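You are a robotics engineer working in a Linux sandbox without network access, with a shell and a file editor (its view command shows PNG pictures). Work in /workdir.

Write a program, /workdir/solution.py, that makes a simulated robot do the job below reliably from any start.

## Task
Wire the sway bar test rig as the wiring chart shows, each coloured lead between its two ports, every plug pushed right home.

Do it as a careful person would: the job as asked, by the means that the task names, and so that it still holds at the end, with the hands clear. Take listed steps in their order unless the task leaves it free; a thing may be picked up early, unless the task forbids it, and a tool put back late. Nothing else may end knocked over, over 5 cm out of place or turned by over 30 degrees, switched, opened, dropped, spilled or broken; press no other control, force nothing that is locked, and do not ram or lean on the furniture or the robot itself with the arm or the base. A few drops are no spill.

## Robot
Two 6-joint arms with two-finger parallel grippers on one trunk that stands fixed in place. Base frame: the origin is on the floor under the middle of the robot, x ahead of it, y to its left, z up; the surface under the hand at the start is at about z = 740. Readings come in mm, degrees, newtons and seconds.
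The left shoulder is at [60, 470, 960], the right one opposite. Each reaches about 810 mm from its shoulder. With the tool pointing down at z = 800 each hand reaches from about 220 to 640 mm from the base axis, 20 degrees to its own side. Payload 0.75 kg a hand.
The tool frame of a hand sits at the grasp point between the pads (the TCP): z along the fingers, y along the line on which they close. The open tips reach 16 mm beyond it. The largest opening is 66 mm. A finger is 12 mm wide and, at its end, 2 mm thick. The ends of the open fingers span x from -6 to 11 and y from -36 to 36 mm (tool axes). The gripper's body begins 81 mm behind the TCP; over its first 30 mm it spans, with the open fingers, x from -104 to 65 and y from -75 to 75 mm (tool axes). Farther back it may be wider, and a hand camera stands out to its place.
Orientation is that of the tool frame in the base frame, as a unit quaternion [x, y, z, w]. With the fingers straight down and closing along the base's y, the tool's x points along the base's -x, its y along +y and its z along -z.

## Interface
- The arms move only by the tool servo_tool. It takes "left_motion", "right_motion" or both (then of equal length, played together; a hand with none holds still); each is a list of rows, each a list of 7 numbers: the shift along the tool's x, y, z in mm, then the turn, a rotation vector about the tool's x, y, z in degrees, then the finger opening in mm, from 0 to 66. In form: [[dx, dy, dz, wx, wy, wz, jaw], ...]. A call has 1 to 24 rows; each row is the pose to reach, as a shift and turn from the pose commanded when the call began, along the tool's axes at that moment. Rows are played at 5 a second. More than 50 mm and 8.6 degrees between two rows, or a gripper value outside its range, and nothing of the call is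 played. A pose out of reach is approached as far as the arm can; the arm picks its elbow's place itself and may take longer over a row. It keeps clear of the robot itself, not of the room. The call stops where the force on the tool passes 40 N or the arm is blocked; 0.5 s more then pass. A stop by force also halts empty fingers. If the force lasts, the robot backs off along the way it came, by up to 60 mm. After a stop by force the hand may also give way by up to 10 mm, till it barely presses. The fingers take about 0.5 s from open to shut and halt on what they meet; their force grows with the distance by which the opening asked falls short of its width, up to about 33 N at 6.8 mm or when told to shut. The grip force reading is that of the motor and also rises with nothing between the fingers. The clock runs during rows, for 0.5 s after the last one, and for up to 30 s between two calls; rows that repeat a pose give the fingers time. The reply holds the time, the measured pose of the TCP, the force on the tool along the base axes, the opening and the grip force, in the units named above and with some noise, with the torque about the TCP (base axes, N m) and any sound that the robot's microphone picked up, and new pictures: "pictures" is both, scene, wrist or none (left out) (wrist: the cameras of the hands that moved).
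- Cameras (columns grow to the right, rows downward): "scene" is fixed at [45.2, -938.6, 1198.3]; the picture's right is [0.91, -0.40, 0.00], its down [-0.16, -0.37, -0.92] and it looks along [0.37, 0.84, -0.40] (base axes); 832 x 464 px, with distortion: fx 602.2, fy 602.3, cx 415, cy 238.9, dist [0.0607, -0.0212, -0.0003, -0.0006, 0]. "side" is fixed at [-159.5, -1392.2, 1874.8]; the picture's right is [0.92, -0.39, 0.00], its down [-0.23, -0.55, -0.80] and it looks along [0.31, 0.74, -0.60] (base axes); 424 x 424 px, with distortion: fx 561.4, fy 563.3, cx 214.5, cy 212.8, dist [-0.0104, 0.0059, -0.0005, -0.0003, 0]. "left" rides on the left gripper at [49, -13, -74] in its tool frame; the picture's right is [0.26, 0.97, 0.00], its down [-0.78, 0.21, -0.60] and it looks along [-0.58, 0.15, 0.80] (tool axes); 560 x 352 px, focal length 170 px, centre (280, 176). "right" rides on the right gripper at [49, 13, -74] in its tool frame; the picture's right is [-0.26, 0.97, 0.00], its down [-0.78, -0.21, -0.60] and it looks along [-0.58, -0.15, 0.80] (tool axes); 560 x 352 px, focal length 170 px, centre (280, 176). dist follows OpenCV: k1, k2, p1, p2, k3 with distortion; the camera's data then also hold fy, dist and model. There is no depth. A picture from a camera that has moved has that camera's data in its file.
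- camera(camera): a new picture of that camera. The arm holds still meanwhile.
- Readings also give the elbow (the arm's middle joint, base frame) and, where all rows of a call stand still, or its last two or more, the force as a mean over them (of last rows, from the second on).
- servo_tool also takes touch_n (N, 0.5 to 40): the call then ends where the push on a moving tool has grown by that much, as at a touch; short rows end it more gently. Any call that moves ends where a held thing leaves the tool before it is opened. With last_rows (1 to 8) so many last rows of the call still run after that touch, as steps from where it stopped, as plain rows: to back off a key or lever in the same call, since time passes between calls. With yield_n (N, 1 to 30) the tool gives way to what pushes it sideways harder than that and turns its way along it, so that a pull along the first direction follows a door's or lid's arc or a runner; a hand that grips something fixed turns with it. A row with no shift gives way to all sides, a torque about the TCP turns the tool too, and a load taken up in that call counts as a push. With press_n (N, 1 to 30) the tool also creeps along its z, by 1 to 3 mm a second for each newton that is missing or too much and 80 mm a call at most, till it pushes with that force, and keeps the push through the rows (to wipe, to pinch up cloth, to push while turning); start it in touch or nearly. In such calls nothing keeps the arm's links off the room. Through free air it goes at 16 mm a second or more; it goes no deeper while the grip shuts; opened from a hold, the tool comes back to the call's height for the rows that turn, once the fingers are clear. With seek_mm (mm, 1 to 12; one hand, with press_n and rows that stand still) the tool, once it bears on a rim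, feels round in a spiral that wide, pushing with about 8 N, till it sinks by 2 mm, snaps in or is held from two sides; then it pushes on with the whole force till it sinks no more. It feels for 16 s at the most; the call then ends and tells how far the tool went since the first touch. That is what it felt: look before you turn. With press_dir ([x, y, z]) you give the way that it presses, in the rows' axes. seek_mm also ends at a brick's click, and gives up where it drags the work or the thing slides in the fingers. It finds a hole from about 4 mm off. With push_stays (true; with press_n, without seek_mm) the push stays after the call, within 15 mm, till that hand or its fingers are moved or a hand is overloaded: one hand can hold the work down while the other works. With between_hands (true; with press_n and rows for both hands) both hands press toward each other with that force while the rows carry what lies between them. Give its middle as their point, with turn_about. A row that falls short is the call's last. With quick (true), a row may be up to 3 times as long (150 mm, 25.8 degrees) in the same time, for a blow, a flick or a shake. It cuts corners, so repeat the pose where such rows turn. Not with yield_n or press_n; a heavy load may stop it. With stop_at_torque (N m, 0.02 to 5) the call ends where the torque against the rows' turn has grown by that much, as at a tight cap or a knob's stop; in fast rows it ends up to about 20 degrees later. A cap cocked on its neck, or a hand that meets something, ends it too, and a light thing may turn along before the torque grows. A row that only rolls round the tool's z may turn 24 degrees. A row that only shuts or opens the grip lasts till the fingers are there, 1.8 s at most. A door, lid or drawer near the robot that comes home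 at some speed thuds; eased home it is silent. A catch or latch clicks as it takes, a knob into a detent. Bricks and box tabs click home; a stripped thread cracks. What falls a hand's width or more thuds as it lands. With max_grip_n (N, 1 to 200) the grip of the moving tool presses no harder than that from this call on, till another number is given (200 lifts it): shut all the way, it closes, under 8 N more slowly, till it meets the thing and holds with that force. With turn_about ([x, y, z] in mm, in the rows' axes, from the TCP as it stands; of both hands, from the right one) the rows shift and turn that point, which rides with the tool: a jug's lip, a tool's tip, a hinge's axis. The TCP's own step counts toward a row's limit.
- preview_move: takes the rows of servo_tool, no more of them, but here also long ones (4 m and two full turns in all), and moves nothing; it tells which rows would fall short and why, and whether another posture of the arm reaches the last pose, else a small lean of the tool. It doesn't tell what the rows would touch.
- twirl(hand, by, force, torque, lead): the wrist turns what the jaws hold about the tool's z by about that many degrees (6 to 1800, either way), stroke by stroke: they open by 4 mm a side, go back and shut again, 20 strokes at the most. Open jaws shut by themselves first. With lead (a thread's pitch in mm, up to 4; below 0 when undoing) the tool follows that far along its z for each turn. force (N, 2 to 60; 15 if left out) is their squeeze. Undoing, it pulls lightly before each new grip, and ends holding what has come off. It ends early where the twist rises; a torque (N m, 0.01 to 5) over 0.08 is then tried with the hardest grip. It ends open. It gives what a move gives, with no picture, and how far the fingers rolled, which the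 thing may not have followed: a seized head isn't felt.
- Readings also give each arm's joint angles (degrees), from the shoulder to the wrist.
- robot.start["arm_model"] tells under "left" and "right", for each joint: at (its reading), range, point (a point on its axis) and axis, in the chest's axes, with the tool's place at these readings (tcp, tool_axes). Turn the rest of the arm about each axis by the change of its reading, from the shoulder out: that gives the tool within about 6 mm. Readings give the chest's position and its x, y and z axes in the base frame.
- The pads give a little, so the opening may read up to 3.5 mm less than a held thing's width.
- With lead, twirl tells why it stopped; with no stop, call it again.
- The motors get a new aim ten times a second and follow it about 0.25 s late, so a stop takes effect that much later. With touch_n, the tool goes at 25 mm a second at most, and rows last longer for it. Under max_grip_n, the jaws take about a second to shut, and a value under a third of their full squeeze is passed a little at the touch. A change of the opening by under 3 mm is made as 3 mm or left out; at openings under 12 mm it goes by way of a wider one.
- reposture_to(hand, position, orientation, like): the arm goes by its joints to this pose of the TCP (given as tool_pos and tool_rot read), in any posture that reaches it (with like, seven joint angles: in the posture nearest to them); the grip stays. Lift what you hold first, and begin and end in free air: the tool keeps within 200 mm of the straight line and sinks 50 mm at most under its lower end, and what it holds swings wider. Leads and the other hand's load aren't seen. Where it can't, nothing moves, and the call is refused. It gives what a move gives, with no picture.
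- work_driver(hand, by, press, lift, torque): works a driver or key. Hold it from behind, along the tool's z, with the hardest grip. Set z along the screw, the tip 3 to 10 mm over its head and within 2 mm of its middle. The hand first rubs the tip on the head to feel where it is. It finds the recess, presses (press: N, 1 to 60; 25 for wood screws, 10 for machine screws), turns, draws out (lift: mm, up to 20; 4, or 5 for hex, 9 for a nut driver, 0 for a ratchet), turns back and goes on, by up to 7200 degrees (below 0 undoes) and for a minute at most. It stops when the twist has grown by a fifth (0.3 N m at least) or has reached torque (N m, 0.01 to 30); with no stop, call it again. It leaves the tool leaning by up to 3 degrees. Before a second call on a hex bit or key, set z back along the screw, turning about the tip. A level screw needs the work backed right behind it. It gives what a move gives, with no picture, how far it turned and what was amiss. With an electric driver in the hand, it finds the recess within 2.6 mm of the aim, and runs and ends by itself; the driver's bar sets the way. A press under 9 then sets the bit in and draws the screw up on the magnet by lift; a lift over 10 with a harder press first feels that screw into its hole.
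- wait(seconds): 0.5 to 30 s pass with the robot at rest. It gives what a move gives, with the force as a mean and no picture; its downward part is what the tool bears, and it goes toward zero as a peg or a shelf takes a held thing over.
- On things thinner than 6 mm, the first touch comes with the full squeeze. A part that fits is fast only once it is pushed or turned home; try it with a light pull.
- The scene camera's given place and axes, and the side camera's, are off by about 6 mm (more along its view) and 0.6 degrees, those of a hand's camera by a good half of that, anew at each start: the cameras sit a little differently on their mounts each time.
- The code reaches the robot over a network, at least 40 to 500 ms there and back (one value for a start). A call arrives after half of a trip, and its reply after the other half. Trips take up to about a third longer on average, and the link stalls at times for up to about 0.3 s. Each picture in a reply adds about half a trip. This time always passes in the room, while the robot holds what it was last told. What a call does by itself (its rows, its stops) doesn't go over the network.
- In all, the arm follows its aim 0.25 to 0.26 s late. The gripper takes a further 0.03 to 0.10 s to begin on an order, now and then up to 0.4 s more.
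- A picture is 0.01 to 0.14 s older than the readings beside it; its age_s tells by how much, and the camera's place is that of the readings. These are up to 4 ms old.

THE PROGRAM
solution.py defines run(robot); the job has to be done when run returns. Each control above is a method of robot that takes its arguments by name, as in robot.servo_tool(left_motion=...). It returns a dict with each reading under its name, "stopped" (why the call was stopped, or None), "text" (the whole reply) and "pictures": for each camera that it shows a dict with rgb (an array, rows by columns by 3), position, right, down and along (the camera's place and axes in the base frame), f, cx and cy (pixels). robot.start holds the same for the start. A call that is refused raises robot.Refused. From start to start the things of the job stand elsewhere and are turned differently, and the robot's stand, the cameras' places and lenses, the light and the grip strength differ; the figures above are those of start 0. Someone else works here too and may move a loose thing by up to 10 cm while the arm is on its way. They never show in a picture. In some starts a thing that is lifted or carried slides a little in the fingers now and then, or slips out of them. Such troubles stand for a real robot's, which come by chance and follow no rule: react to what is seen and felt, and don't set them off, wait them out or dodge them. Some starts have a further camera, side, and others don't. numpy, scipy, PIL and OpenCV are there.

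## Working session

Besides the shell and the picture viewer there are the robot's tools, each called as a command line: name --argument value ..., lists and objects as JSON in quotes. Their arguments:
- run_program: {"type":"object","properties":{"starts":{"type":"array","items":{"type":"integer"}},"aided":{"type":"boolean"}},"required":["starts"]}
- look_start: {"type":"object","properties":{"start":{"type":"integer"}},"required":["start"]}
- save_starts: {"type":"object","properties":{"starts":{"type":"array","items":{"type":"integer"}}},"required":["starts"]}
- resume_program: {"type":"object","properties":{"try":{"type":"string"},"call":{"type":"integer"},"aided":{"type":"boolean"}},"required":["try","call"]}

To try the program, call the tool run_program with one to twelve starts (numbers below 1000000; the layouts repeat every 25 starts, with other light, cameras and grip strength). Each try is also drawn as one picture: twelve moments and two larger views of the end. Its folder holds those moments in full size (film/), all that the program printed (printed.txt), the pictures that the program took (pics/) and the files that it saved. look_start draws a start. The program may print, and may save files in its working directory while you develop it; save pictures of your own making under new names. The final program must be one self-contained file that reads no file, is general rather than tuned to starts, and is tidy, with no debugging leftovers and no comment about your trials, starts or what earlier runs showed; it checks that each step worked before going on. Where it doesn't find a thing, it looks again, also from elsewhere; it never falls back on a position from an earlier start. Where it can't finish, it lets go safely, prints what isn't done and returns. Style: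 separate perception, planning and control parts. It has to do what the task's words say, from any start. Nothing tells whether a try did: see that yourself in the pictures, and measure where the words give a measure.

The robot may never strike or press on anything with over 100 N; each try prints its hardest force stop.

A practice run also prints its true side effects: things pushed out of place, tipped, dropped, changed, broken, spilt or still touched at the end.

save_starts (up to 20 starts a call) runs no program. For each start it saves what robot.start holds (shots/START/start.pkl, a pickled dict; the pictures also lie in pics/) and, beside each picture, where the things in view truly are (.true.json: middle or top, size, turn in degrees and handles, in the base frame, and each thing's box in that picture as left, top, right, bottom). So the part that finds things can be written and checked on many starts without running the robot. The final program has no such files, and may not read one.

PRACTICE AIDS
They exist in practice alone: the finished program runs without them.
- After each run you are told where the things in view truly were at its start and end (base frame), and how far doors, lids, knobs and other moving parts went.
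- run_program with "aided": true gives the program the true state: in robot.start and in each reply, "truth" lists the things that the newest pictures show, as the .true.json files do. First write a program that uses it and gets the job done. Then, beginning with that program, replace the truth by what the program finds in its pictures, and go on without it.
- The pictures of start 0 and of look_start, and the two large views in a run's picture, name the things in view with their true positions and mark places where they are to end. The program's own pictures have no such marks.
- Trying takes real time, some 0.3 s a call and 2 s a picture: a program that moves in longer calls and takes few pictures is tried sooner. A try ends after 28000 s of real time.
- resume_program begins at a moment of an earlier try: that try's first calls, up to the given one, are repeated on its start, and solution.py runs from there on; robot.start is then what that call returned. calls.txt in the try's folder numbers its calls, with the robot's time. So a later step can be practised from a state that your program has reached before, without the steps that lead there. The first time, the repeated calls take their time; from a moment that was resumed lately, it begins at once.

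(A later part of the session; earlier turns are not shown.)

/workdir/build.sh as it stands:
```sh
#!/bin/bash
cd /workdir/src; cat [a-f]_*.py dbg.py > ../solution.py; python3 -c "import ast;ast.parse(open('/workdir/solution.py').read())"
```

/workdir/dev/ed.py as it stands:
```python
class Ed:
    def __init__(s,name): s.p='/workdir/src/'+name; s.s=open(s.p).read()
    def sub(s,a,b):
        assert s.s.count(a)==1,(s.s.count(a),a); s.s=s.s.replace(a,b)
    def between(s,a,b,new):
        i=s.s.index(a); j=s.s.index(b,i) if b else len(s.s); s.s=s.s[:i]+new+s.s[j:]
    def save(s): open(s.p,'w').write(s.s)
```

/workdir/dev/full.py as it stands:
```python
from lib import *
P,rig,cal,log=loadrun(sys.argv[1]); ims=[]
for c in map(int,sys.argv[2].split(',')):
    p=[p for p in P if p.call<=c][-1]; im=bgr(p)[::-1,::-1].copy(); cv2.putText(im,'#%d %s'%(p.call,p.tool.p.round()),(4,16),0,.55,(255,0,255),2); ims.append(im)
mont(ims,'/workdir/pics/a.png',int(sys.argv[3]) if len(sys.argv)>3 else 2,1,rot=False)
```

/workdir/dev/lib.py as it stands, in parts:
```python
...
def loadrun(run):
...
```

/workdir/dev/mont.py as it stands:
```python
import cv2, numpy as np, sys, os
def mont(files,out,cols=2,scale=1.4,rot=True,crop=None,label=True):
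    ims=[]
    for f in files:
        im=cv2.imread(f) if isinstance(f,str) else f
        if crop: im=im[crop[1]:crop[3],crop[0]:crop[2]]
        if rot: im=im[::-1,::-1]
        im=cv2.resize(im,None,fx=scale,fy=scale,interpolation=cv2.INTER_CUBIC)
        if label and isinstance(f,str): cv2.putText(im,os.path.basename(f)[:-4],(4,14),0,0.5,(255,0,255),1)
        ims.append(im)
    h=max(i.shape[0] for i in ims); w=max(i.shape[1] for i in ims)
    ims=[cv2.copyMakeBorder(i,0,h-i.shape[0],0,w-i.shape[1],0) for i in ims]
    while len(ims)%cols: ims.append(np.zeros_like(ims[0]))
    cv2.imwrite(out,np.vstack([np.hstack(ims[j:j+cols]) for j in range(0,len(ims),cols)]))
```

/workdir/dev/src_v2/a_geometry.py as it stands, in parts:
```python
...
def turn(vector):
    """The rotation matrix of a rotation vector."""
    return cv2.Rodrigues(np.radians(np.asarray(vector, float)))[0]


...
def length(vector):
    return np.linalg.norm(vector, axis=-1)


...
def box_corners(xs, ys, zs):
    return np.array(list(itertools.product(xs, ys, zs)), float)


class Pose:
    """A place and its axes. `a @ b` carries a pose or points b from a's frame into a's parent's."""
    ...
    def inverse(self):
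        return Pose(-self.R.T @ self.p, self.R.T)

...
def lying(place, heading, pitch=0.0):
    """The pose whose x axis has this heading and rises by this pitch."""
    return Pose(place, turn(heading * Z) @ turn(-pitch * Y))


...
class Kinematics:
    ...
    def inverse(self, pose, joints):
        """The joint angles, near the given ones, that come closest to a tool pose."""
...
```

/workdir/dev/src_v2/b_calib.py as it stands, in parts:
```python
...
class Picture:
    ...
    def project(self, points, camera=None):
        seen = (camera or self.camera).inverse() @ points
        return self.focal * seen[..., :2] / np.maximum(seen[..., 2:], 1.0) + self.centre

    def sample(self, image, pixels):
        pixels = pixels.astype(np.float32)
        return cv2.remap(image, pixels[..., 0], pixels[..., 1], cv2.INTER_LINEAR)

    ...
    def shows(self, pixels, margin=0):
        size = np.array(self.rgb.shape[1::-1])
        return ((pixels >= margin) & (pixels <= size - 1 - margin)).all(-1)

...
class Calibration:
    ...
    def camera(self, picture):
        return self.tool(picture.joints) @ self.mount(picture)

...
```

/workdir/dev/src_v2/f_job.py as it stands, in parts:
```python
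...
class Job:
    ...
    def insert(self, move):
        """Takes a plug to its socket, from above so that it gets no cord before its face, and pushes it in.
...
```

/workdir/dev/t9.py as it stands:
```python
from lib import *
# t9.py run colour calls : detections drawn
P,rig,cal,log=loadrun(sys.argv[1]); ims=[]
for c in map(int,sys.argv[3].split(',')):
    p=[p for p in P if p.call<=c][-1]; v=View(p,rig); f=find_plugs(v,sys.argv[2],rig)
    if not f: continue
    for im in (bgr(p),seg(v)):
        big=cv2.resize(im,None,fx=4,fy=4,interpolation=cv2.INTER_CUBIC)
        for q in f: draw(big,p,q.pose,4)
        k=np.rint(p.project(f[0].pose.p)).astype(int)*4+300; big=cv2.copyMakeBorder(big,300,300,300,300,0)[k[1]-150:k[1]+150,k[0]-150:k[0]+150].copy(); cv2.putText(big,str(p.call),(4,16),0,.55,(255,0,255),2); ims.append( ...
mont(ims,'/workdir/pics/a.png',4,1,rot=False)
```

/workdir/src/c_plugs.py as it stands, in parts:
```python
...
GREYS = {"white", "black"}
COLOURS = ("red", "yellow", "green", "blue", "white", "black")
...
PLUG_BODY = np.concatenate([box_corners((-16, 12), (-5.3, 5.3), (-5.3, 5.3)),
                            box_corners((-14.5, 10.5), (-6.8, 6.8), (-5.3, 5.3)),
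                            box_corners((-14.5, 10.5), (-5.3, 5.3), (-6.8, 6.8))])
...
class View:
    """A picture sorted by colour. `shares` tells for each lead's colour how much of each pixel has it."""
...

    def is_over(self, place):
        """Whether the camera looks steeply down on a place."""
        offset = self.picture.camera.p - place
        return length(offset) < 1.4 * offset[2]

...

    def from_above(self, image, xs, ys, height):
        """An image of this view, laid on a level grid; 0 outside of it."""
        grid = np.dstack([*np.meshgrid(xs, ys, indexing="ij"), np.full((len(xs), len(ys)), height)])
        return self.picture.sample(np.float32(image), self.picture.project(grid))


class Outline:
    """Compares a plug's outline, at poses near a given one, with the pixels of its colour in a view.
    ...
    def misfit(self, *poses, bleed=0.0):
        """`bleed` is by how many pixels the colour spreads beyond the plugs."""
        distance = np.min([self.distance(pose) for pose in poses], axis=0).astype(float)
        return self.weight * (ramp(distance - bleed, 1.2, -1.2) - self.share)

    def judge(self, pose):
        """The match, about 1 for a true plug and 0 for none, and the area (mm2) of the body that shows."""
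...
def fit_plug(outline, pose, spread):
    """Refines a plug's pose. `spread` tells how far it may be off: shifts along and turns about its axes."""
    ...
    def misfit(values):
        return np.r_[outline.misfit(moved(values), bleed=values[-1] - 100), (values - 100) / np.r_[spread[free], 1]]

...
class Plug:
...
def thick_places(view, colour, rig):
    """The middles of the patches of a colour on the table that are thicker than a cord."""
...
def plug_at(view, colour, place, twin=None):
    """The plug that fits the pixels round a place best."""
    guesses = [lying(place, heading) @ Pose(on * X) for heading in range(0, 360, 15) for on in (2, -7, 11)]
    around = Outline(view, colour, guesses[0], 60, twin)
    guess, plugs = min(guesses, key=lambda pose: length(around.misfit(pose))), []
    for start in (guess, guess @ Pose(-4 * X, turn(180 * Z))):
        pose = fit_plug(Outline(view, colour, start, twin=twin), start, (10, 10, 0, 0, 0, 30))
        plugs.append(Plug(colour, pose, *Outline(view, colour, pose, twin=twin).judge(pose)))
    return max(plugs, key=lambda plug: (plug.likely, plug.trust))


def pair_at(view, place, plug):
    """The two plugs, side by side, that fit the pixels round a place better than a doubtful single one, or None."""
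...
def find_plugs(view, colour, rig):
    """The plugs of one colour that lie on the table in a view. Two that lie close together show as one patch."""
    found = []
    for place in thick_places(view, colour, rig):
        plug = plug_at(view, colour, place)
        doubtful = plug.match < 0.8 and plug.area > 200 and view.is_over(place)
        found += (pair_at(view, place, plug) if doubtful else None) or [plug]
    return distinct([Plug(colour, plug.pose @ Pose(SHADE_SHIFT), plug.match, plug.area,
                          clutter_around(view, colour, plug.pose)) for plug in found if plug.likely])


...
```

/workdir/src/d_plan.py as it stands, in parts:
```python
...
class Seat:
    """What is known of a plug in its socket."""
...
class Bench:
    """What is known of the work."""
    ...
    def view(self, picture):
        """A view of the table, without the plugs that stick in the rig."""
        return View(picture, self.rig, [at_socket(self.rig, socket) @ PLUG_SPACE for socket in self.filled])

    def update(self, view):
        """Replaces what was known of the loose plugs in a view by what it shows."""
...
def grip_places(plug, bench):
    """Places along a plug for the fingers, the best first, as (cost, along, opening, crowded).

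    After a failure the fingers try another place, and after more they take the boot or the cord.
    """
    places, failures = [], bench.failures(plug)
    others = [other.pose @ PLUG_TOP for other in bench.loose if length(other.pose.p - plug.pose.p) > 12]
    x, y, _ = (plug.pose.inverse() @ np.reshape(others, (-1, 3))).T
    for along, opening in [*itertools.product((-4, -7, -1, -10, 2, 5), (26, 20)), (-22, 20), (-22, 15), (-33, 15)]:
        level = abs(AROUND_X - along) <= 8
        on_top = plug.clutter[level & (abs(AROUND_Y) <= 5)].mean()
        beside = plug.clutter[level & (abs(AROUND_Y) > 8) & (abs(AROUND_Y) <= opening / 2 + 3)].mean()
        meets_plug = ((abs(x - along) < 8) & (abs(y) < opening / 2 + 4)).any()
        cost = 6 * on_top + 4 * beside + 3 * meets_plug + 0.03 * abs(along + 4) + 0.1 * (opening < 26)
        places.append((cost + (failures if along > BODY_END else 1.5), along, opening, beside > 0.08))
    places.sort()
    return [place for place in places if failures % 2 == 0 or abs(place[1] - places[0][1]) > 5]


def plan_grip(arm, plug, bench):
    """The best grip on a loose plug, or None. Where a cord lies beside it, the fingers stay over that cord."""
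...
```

resume_program --try "018_start30" --call 424

```text
start 30: the program ran to its end; ended at 1205 s after 173 calls; force stops 0; side effects: none; picture: runs/020_start30/film.png
truly, at the start (base frame, mm): red test lead middle [291.0, 151.0, 744.0]; red plug middle [426.0, 123.0, 747.0], turned -112.0 degrees; red plug middle [394.0, 75.0, 747.0], turned -112.0 degrees; yellow test lead middle [268.0, 132.0, 744.0]; yellow plug middle [371.0, 224.0, 747.0], turned -57.0 degrees; yellow plug middle [391.0, 168.0, 747.0], turned -60.0 degrees; black test lead middle [335.0, -92.0, 743.0]; black plug middle [457.0, -144.0, 747.0], turned -121.0 degrees; black plug middle [425.0, -190.0, 747.0], turned -127.0 degrees; white test lead middle [282.0, -17.0, 744.0]; white plug middle [416.0, 2.0, 747.0], turned -97.0 degrees; white plug middle [406.0, -61.0, 747.0], turned -93.0 degrees; blue test lead middle [269.0, -368.0, 743.0]; blue plug middle [402.0, -385.0, 747.0], turned -112.0 degrees; blue plug middle [381.0, -436.0, 747.0], turned -112.0 degrees; green test lead middle [295.0, -275.0, 743.0]
truly, at the end (base frame, mm): red test lead middle [446.0, 71.0, 762.0]; red plug middle [528.0, 200.0, 776.0], turned -89.0 degrees; red plug middle [528.0, 75.0, 776.0], turned -90.0 degrees; yellow test lead middle [465.0, 3.0, 774.0]; yellow plug middle [528.0, 155.0, 776.0], turned -89.0 degrees; yellow plug middle [528.0, -140.0, 776.0], turned 0.0 degrees; black test lead middle [407.0, -104.0, 753.0]; black plug middle [528.0, -15.0, 776.0], turned -90.0 degrees; black plug middle [528.0, -185.0, 776.0], turned -90.0 degrees; white test lead middle [424.0, -107.0, 757.0]; white plug middle [528.0, 30.0, 776.0], turned -90.0 degrees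; white plug middle [528.0, -230.0, 776.0], turned -90.0 degrees; blue test lead middle [401.0, -340.0, 757.0]; blue plug middle [528.0, -275.0, 776.0], turned -90.0 degrees; blue plug middle [528.0, -400.0, 776.0], turned -90.0 degrees; green test lead middle [451.0, -207.0, 766.0]
All six leads are wired as the chart shows, and all twelve plugs have snapped home.
calls 174 clock 1204.6 real 455 setbacks 3
```

```bash
cd /workdir; ./build.sh; grep -vE "creep|lined|push|seated" runs/020_start30/dbg.txt | cut -c1-200 | head -50
```

```text
23 survey [('yellow', [420.0, 262.0], 67, 0.94), ('yellow', [429.0, 244.0], 72, 0.93)]
25 MOVE left yellow [420.5 261.7] 1 None 3.85
27   plug [420.5 261.8 747.4] 66.56 moved [0. 0.] 0.91 grip [-4.   5.4] 20 4.69 
31   down err [-3.9 -1.2 -7.7] 8.60
31 SETBACK the fingers came down on something
36 MOVE left yellow [435.2 243. ] None LAYOUT left 5.91
40 SETBACK the yellow plug does not show from close by
45 MOVE left yellow [424.1 260.9] 1 None 5.28
47   plug [424.2 260.7 747.4] 61.93 moved [-0.2 -0.2] 0.89 grip [-10.    5.4] 20 5.32 
51   down err [1.3 1.8 1.8] -2.14
52   gap 12.90
53   touch 0 0
85 MOVE left yellow [440.9 245.3] None LAYOUT right 4.23
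89   plug [441.2 245.8 747.4] 63.86 moved [ 0.6 -0.1] 0.94 grip [-10.    1.4] 26 1.18 
93   down err [-0.2  0.6  0.2] -0.07
94   gap 12.90
94   spot [370.5  -5.  748.4] -45.00
107 MOVE right yellow [351.   25.8] 6 None 0.72
110 SETBACK the yellow plug does not show from close by
116 MOVE right yellow [350.9  25.4] 6 None 2.36
119   plug [356.4  15.1 747.4] -53.81 moved [-11.6   0.7] 0.76 grip [-10.    0.3] 20 1.28 
124   down err [-0.8  0.7 -2.7] 2.82
125   gap 12.90
126   touch 0 0
```

```bash
cd /workdir/dev; cat > tt.py <<'E'
from lib import *
P,rig,cal,log=loadrun('020_start30')
class A: pass
arm=A(); arm.calibration=cal['left']; arm.sign=1
b=Bench(rig,['red','yellow','red','white','black','green','yellow','black','white','blue','green','blue'],filled={s:Seat(True,True) for s in (0,2,3,4,5,7,8,9,10,11)})
for c in (25,27,36,40):
    p=[p for p in P if p.call<=c][-1]; b.loose=[]; b.update(b.view(p))
    for q in b.loose:
        g=plan_grip(arm,q,b)
        print(c,q.pose.p[:2].round(),round(q.pose.heading),[(round(float(a),1),al,o) for a,al,o,_ in grip_places(q,b) if o<26], g and (round(g.cost,2),g.firm))
E
python3 tt.py; python3 full.py 020_start30 36,40,107,110
```

```text
25 [421. 262.] 66 [(3.2, -4, 20), (3.3, -1, 20), (3.3, -7, 20), (3.4, 2, 20), (3.5, -10, 20), (3.5, 5, 20), (6.0, -33, 15), (6.0, -22, 15), (6.5, -22, 20)] (np.float64(3.15), np.True_)
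25 [428. 244.] 72 [(2.1, -22, 15), (2.3, -22, 20), (2.7, -33, 15), (3.8, -4, 20), (3.9, -7, 20), (3.9, -1, 20), (3.9, -10, 20), (4.0, 2, 20), (4.1, 5, 20)] (np.float64(2.64), False)
27 [429. 245.] 72 [(2.1, -22, 15), (2.1, -22, 20), (2.5, -33, 15), (3.9, -10, 20), (4.1, -7, 20), (4.3, -4, 20), (4.6, -1, 20), (4.8, 2, 20), (5.0, 5, 20)] (np.float64(2.64), False)
27 [420. 262.] 67 [(4.6, 5, 20), (4.7, -4, 20), (4.8, -1, 20), (4.8, 2, 20), (4.8, -7, 20), (4.9, -10, 20), (6.0, -33, 15), (6.8, -22, 15), (7.0, -22, 20)] (np.float64(4.69), np.True_)
36 [424. 261.] 61 [(2.1, -22, 15), (2.5, -33, 15), (3.1, -4, 20), (3.2, -1, 20), (3.2, -7, 20), (3.3, 2, 20), (3.4, 5, 20), (3.4, -10, 20), (5.5, -22, 20)] (np.float64(2.64), False)
36 [435. 243.] 68 [(2.1, -22, 15), (2.1, -22, 20), (2.6, -33, 15), (3.5, -10, 20), (3.5, -7, 20), (3.5, -4, 20), (3.7, -1, 20), (3.9, 2, 20), (4.0, 5, 20)] (np.float64(2.64), False)
```

View /workdir/pics/a.png

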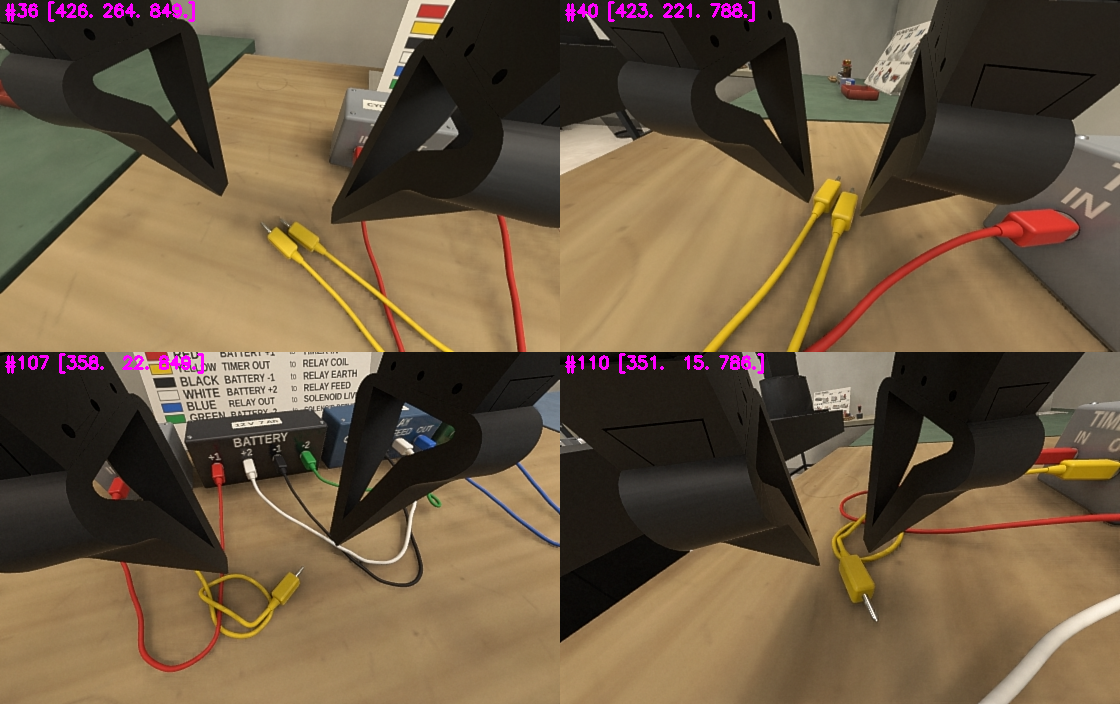

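```bash
cd /workdir/dev; cat > tt.py <<'E'
from lib import *
P,rig,cal,log=loadrun('020_start30')
for c in (40,107,110,116,119):
    p=[p for p in P if p.call<=c][-1]; v=View(p,rig)
    for pl in thick_places(v,'yellow',rig):
        q=plug_at(v,'yellow',pl); off=p.camera.p-pl
        if length(pl[:2]-(425,250))<40 or length(pl[:2]-(355,20))<30:
            pr=pair_at(v,pl,q)
            print(c,pl,round(length(off)/off[2],2),q.pose.p,round(q.pose.heading),round(q.match,2),round(q.area),pr and [(a.pose.p.round(1),round(a.pose.heading),round(float(a.match),2),round(a.area)) for a in pr])
E
python3 tt.py; python3 t9.py 020_start30 yellow 107,110,116,119
```

```text
40 [427.6  249.93 747.39] 1.47 [429.73 239.78 747.39] -80 0.46 422 [(array([434.8, 241.5, 747.4]), 66, 0.92, 403), (array([423.5, 258.9, 747.4]), 62, 0.91, 413)]
107 [353.99  20.42 747.39] 1.04 [351.68  24.66 747.39] 121 0.65 491 None
110 [352.02  24.36 747.39] 1.33 [355.86  15.95 747.39] -54 0.76 458 None
116 [354.19  19.82 747.39] 1.04 [351.57  24.3  747.39] 122 0.66 490 None
119 [351.64  24.32 747.39] 1.36 [355.63  16.2  747.39] -54 0.76 444 None
```

View /workdir/pics/a.png

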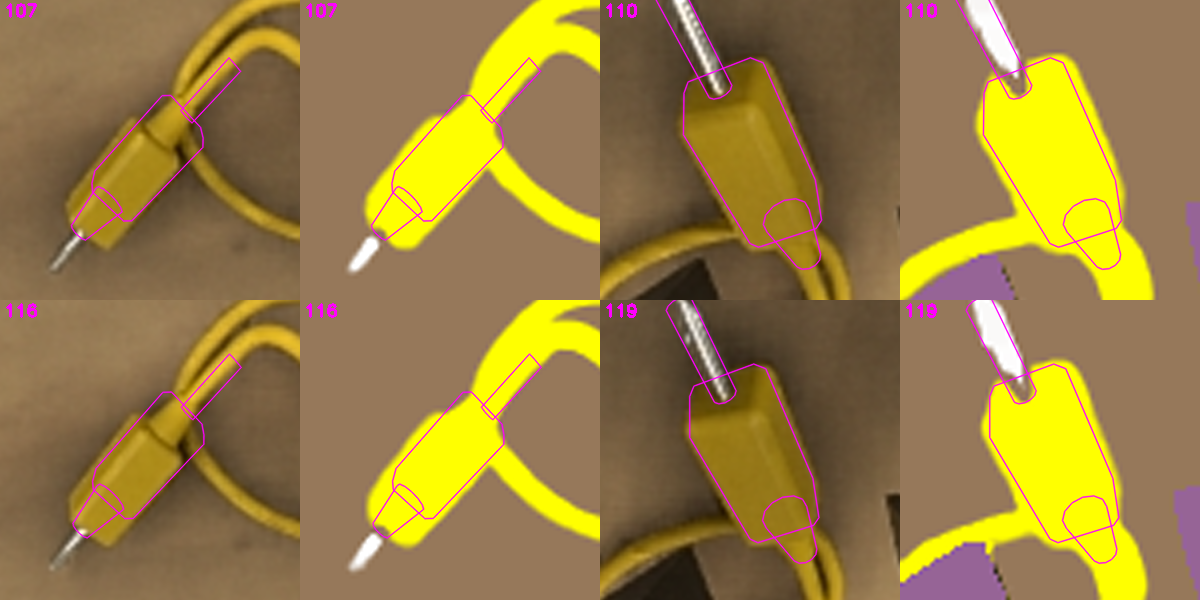

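```bash
cd /workdir/dev; cat > t11.py <<'E'
from lib import *
import lib, multiprocessing as mp
def metal(view,pose):
    pts=pose@np.array([[x,y,0] for x in range(17,27) for y in (-1,0,1)],float); px=view.picture.project(pts)[None]
    g=view.picture.sample(np.float32(view.shares['white']+view.shares['black']),px).mean()
    return g
def both(view,colour,place):
    guesses = [lying(place, heading) @ Pose(on * X) for heading in range(0, 360, 15) for on in (2, -7, 11)]
    around = Outline(view, colour, guesses[0], 60)
    guess, plugs = min(guesses, key=lambda pose: length(around.misfit(pose))), []
    for start in (guess, guess @ Pose(-4 * X, turn(180 * Z))):
        pose = fit_plug(Outline(view, colour, start), start, (10, 10, 0, 0, 0, 30))
        plugs.append(Plug(colour, pose, *Outline(view, colour, pose).judge(pose)))
    return plugs
def work(run):
    P,rig,cal,log=loadrun(run); out=[]
    for p in P:
        if p.call<54 or (p.call%3 and run!='020_start30'): continue
        v=View(p,rig)
        for c in COLOURS:
            for pl in thick_places(v,c,rig):
                if not v.is_over(pl) or (rig.inverse()@pl)[0]>-60: continue
                a,b=sorted(both(v,c,pl),key=lambda q:-q.trust)
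                if a.likely: out.append((run,p.call,c,a.match,a.area,metal(v,a.pose),b.match,metal(v,b.pose),*a.pose.p[:2],a.pose.heading))
    return out
if __name__=='__main__':
    cv2.setNumThreads(1)
    with mp.Pool(2) as pool: R=sum(pool.map(work,['020_start30','018_start28','018_start29','018_start31','018_start51','018_start8','017_start27','017_start32','017_start34']),[])
    pickle.dump(R,open('/tmp/R.pkl','wb'))
    for c in COLOURS:
        A=np.array([r[3:8] for r in R if r[2]==c]); good=A[A[:,0]>0.82]
        print(c,len(A),len(good),'metal good',np.percentile(good[:,2],[2,10,50,90]),'rev metal',np.percentile(good[:,4],[50,90,98]),'gap',np.percentile(good[:,0]-good[:,3],[2,10,50]))
    for r in R:
        if r[3]-r[6]<0.1 and r[7]>r[5]+0.2: print(r[:3],np.array(r[3:]))
E
time OMP_NUM_THREADS=1 OPENBLAS_NUM_THREADS=1 python3 t11.py
```

```text
red 48 36 metal good [0.   0.   0.13 0.86] rev metal [0. 0. 0.] gap [0.15 0.18 0.22]
yellow 70 43 metal good [0.   0.01 0.21 0.87] rev metal [0. 0. 0.] gap [0.12 0.16 0.19]
green 22 15 metal good [0.05 0.13 0.55 0.88] rev metal [0. 0. 0.] gap [0.17 0.18 0.24]
blue 23 20 metal good [0.   0.03 0.46 0.78] rev metal [0. 0. 0.] gap [0.11 0.19 0.22]
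white 49 34 metal good [0.   0.06 0.31 0.66] rev metal [1. 1. 1.] gap [0.12 0.14 0.17]
black 33 24 metal good [0.   0.02 0.38 0.85] rev metal [0.81 0.96 0.99] gap [0.07 0.1  0.16]
('020_start30', 104, 'yellow') [  0.64 587.82   0.     0.59   0.6  352.72  22.36 124.45]
('020_start30', 107, 'yellow') [  0.65 491.11   0.     0.64   0.4  351.68  24.66 121.16]
('020_start30', 116, 'yellow') [  0.66 490.08   0.     0.65   0.45 351.57  24.3  121.76]
('018_start29', 57, 'black') [   0.85  350.29    0.32    0.78    0.73  472.57 -137.47  -25.01]
('018_start29', 108, 'red') [  0.78 722.21   0.     0.74   0.87 418.47 109.66 172.5 ]
('018_start29', 108, 'yellow') [   0.69 1981.12    0.      0.66    0.69  410.86  175.13 -175.3 ]
('018_start29', 111, 'white') [  0.76 734.7    0.     0.68   0.78 399.01 -58.57 161.24]
('018_start29', 111, 'white') [   0.8  1916.01    0.      0.71    0.85  421.19   -9.13  161.96]
('018_start29', 261, 'black') [   0.82  697.22    0.52    0.72    0.81  473.06 -137.09  -26.37]
('018_start8', 165, 'blue') [   0.6  1128.02    0.      0.6     0.92  432.01 -451.32 -157.22]
('017_start27', 57, 'black') [   0.83  378.79    0.31    0.74    0.68  464.35 -121.71  -36.95]
('017_start32', 204, 'black') [   0.68 2107.      0.      0.67    0.43  441.02 -168.21 -171.97]
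real	1m0.121s
user	1m55.793s
sys	0m1.596s
```

```bash
cd /workdir/dev; cat > /tmp/e5.py <<'E'
import sys; sys.path.insert(0,'/workdir/dev')
from ed import Ed
e=Ed('c_plugs.py')
e.sub('''    """The plug that fits the pixels round a place best."""''','''    """The plug that fits the pixels round a place best; where its two ends look alike, the pin's metal decides."""''')
e.sub('''    return max(plugs, key=lambda plug: (plug.likely, plug.trust))
''','''    return max(plugs, key=lambda plug: (plug.likely, plug.trust + 0.2 * view.metal_at_pin(plug)))
''')
e.sub('''        doubtful = plug.match < 0.8 and plug.area > 200 and view.is_over(place)
        found += (pair_at(view, place, plug) if doubtful else None) or [plug]
''','''        doubtful = plug.match < 0.8 and plug.area > 200
        found += (pair_at(view, place, plug) if doubtful else None) or [plug]
''')
e.between('    def is_over(','    def from_above(','''    def metal_at_pin(self, plug):
        """How much of a plug's pin shows in a grey that is not its lead's colour."""
        pixels = self.picture.project(plug.pose @ box_corners(range(17, 27), (-1, 0, 1), [0]))
        return self.picture.sample(sum(self.shares[grey] for grey in GREYS - {plug.colour}), pixels[None]).mean()

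    def shows_well(self, pose):
        """Whether a plug at this pose would show whole, and steeply from above."""
        pixels, offset = self.picture.project(pose @ PLUG_BODY), self.picture.camera.p - pose.p
        in_view = length(offset) < 1.4 * offset[2] and self.picture.shows(pixels, 10).all()
        return in_view and self.picture.sample(np.float32(self.hidden), pixels[None]).max() == 0

''')
e.save()
e=Ed('d_plan.py')
e.sub('3 * meets_plug','6 * meets_plug')
e.save()
E
python3 /tmp/e5.py; python3 tt.py; cat > t12.py <<'E'
from lib import *
import lib, multiprocessing as mp
def work(run):
    P,rig,cal,log=loadrun(run); out=[]; n=0
    real=View.metal_at_pin
    for p in P:
        if p.call<54 or p.call%2: continue
        v=View(p,rig)
        for c in ('black','white'):
            for pl in thick_places(v,c,rig):
                if (rig.inverse()@pl)[0]>-60: continue
                View.metal_at_pin=real; a=plug_at(v,c,pl)
                if not a.likely: continue
                n+=1
                View.metal_at_pin=lambda s,q:0; b=plug_at(v,c,pl)
                if abs(a.pose.heading-b.pose.heading)>20: print(run,p.call,c,a.pose.p[:2],'new',round(a.pose.heading),round(float(a.match),2),'old',round(b.pose.heading),round(float(b.match),2))
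    View.metal_at_pin=real
    return n
if __name__=='__main__':
    cv2.setNumThreads(1)
    with mp.Pool(2) as pool: print(pool.map(work,['018_start28','018_start29','018_start31','018_start51','018_start8','017_start27','017_start32','017_start34']))
E
OMP_NUM_THREADS=1 OPENBLAS_NUM_THREADS=1 python3 t12.py
```

```text
40 [427.6  249.93 747.39] 1.47 [429.73 239.78 747.39] -80 0.46 422 [(array([434.8, 241.5, 747.4]), 66, 0.92, 403), (array([423.5, 258.9, 747.4]), 62, 0.91, 413)]
107 [353.99  20.42 747.39] 1.04 [356.2   16.97 747.39] -53 0.64 480 None
110 [352.02  24.36 747.39] 1.33 [355.86  15.95 747.39] -54 0.76 458 None
116 [354.19  19.82 747.39] 1.04 [356.19  16.79 747.39] -53 0.65 481 None
119 [351.64  24.32 747.39] 1.36 [355.63  16.2  747.39] -54 0.76 444 None
018_start8 62 black [ 448.99 -108.01] new 22 0.71 old -158 0.74
018_start8 70 black [ 448.99 -107.56] new 22 0.7 old -160 0.74
017_start32 204 black [ 448.29 -167.32] new 3 0.67 old -172 0.68
[23, 28, 26, 14, 32, 40, 21, 2]
```

```bash
cd /workdir; ./build.sh; tail -3 solution.py | cut -c1-100
```

```text
    finally:
        open('dbg.txt', 'w').write('\n'.join(_LINES) + '\n')
        _pickle.dump(spy.log, open('log.pkl', 'wb')); print('calls', len(spy.log), 'clock', spy.log[
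```

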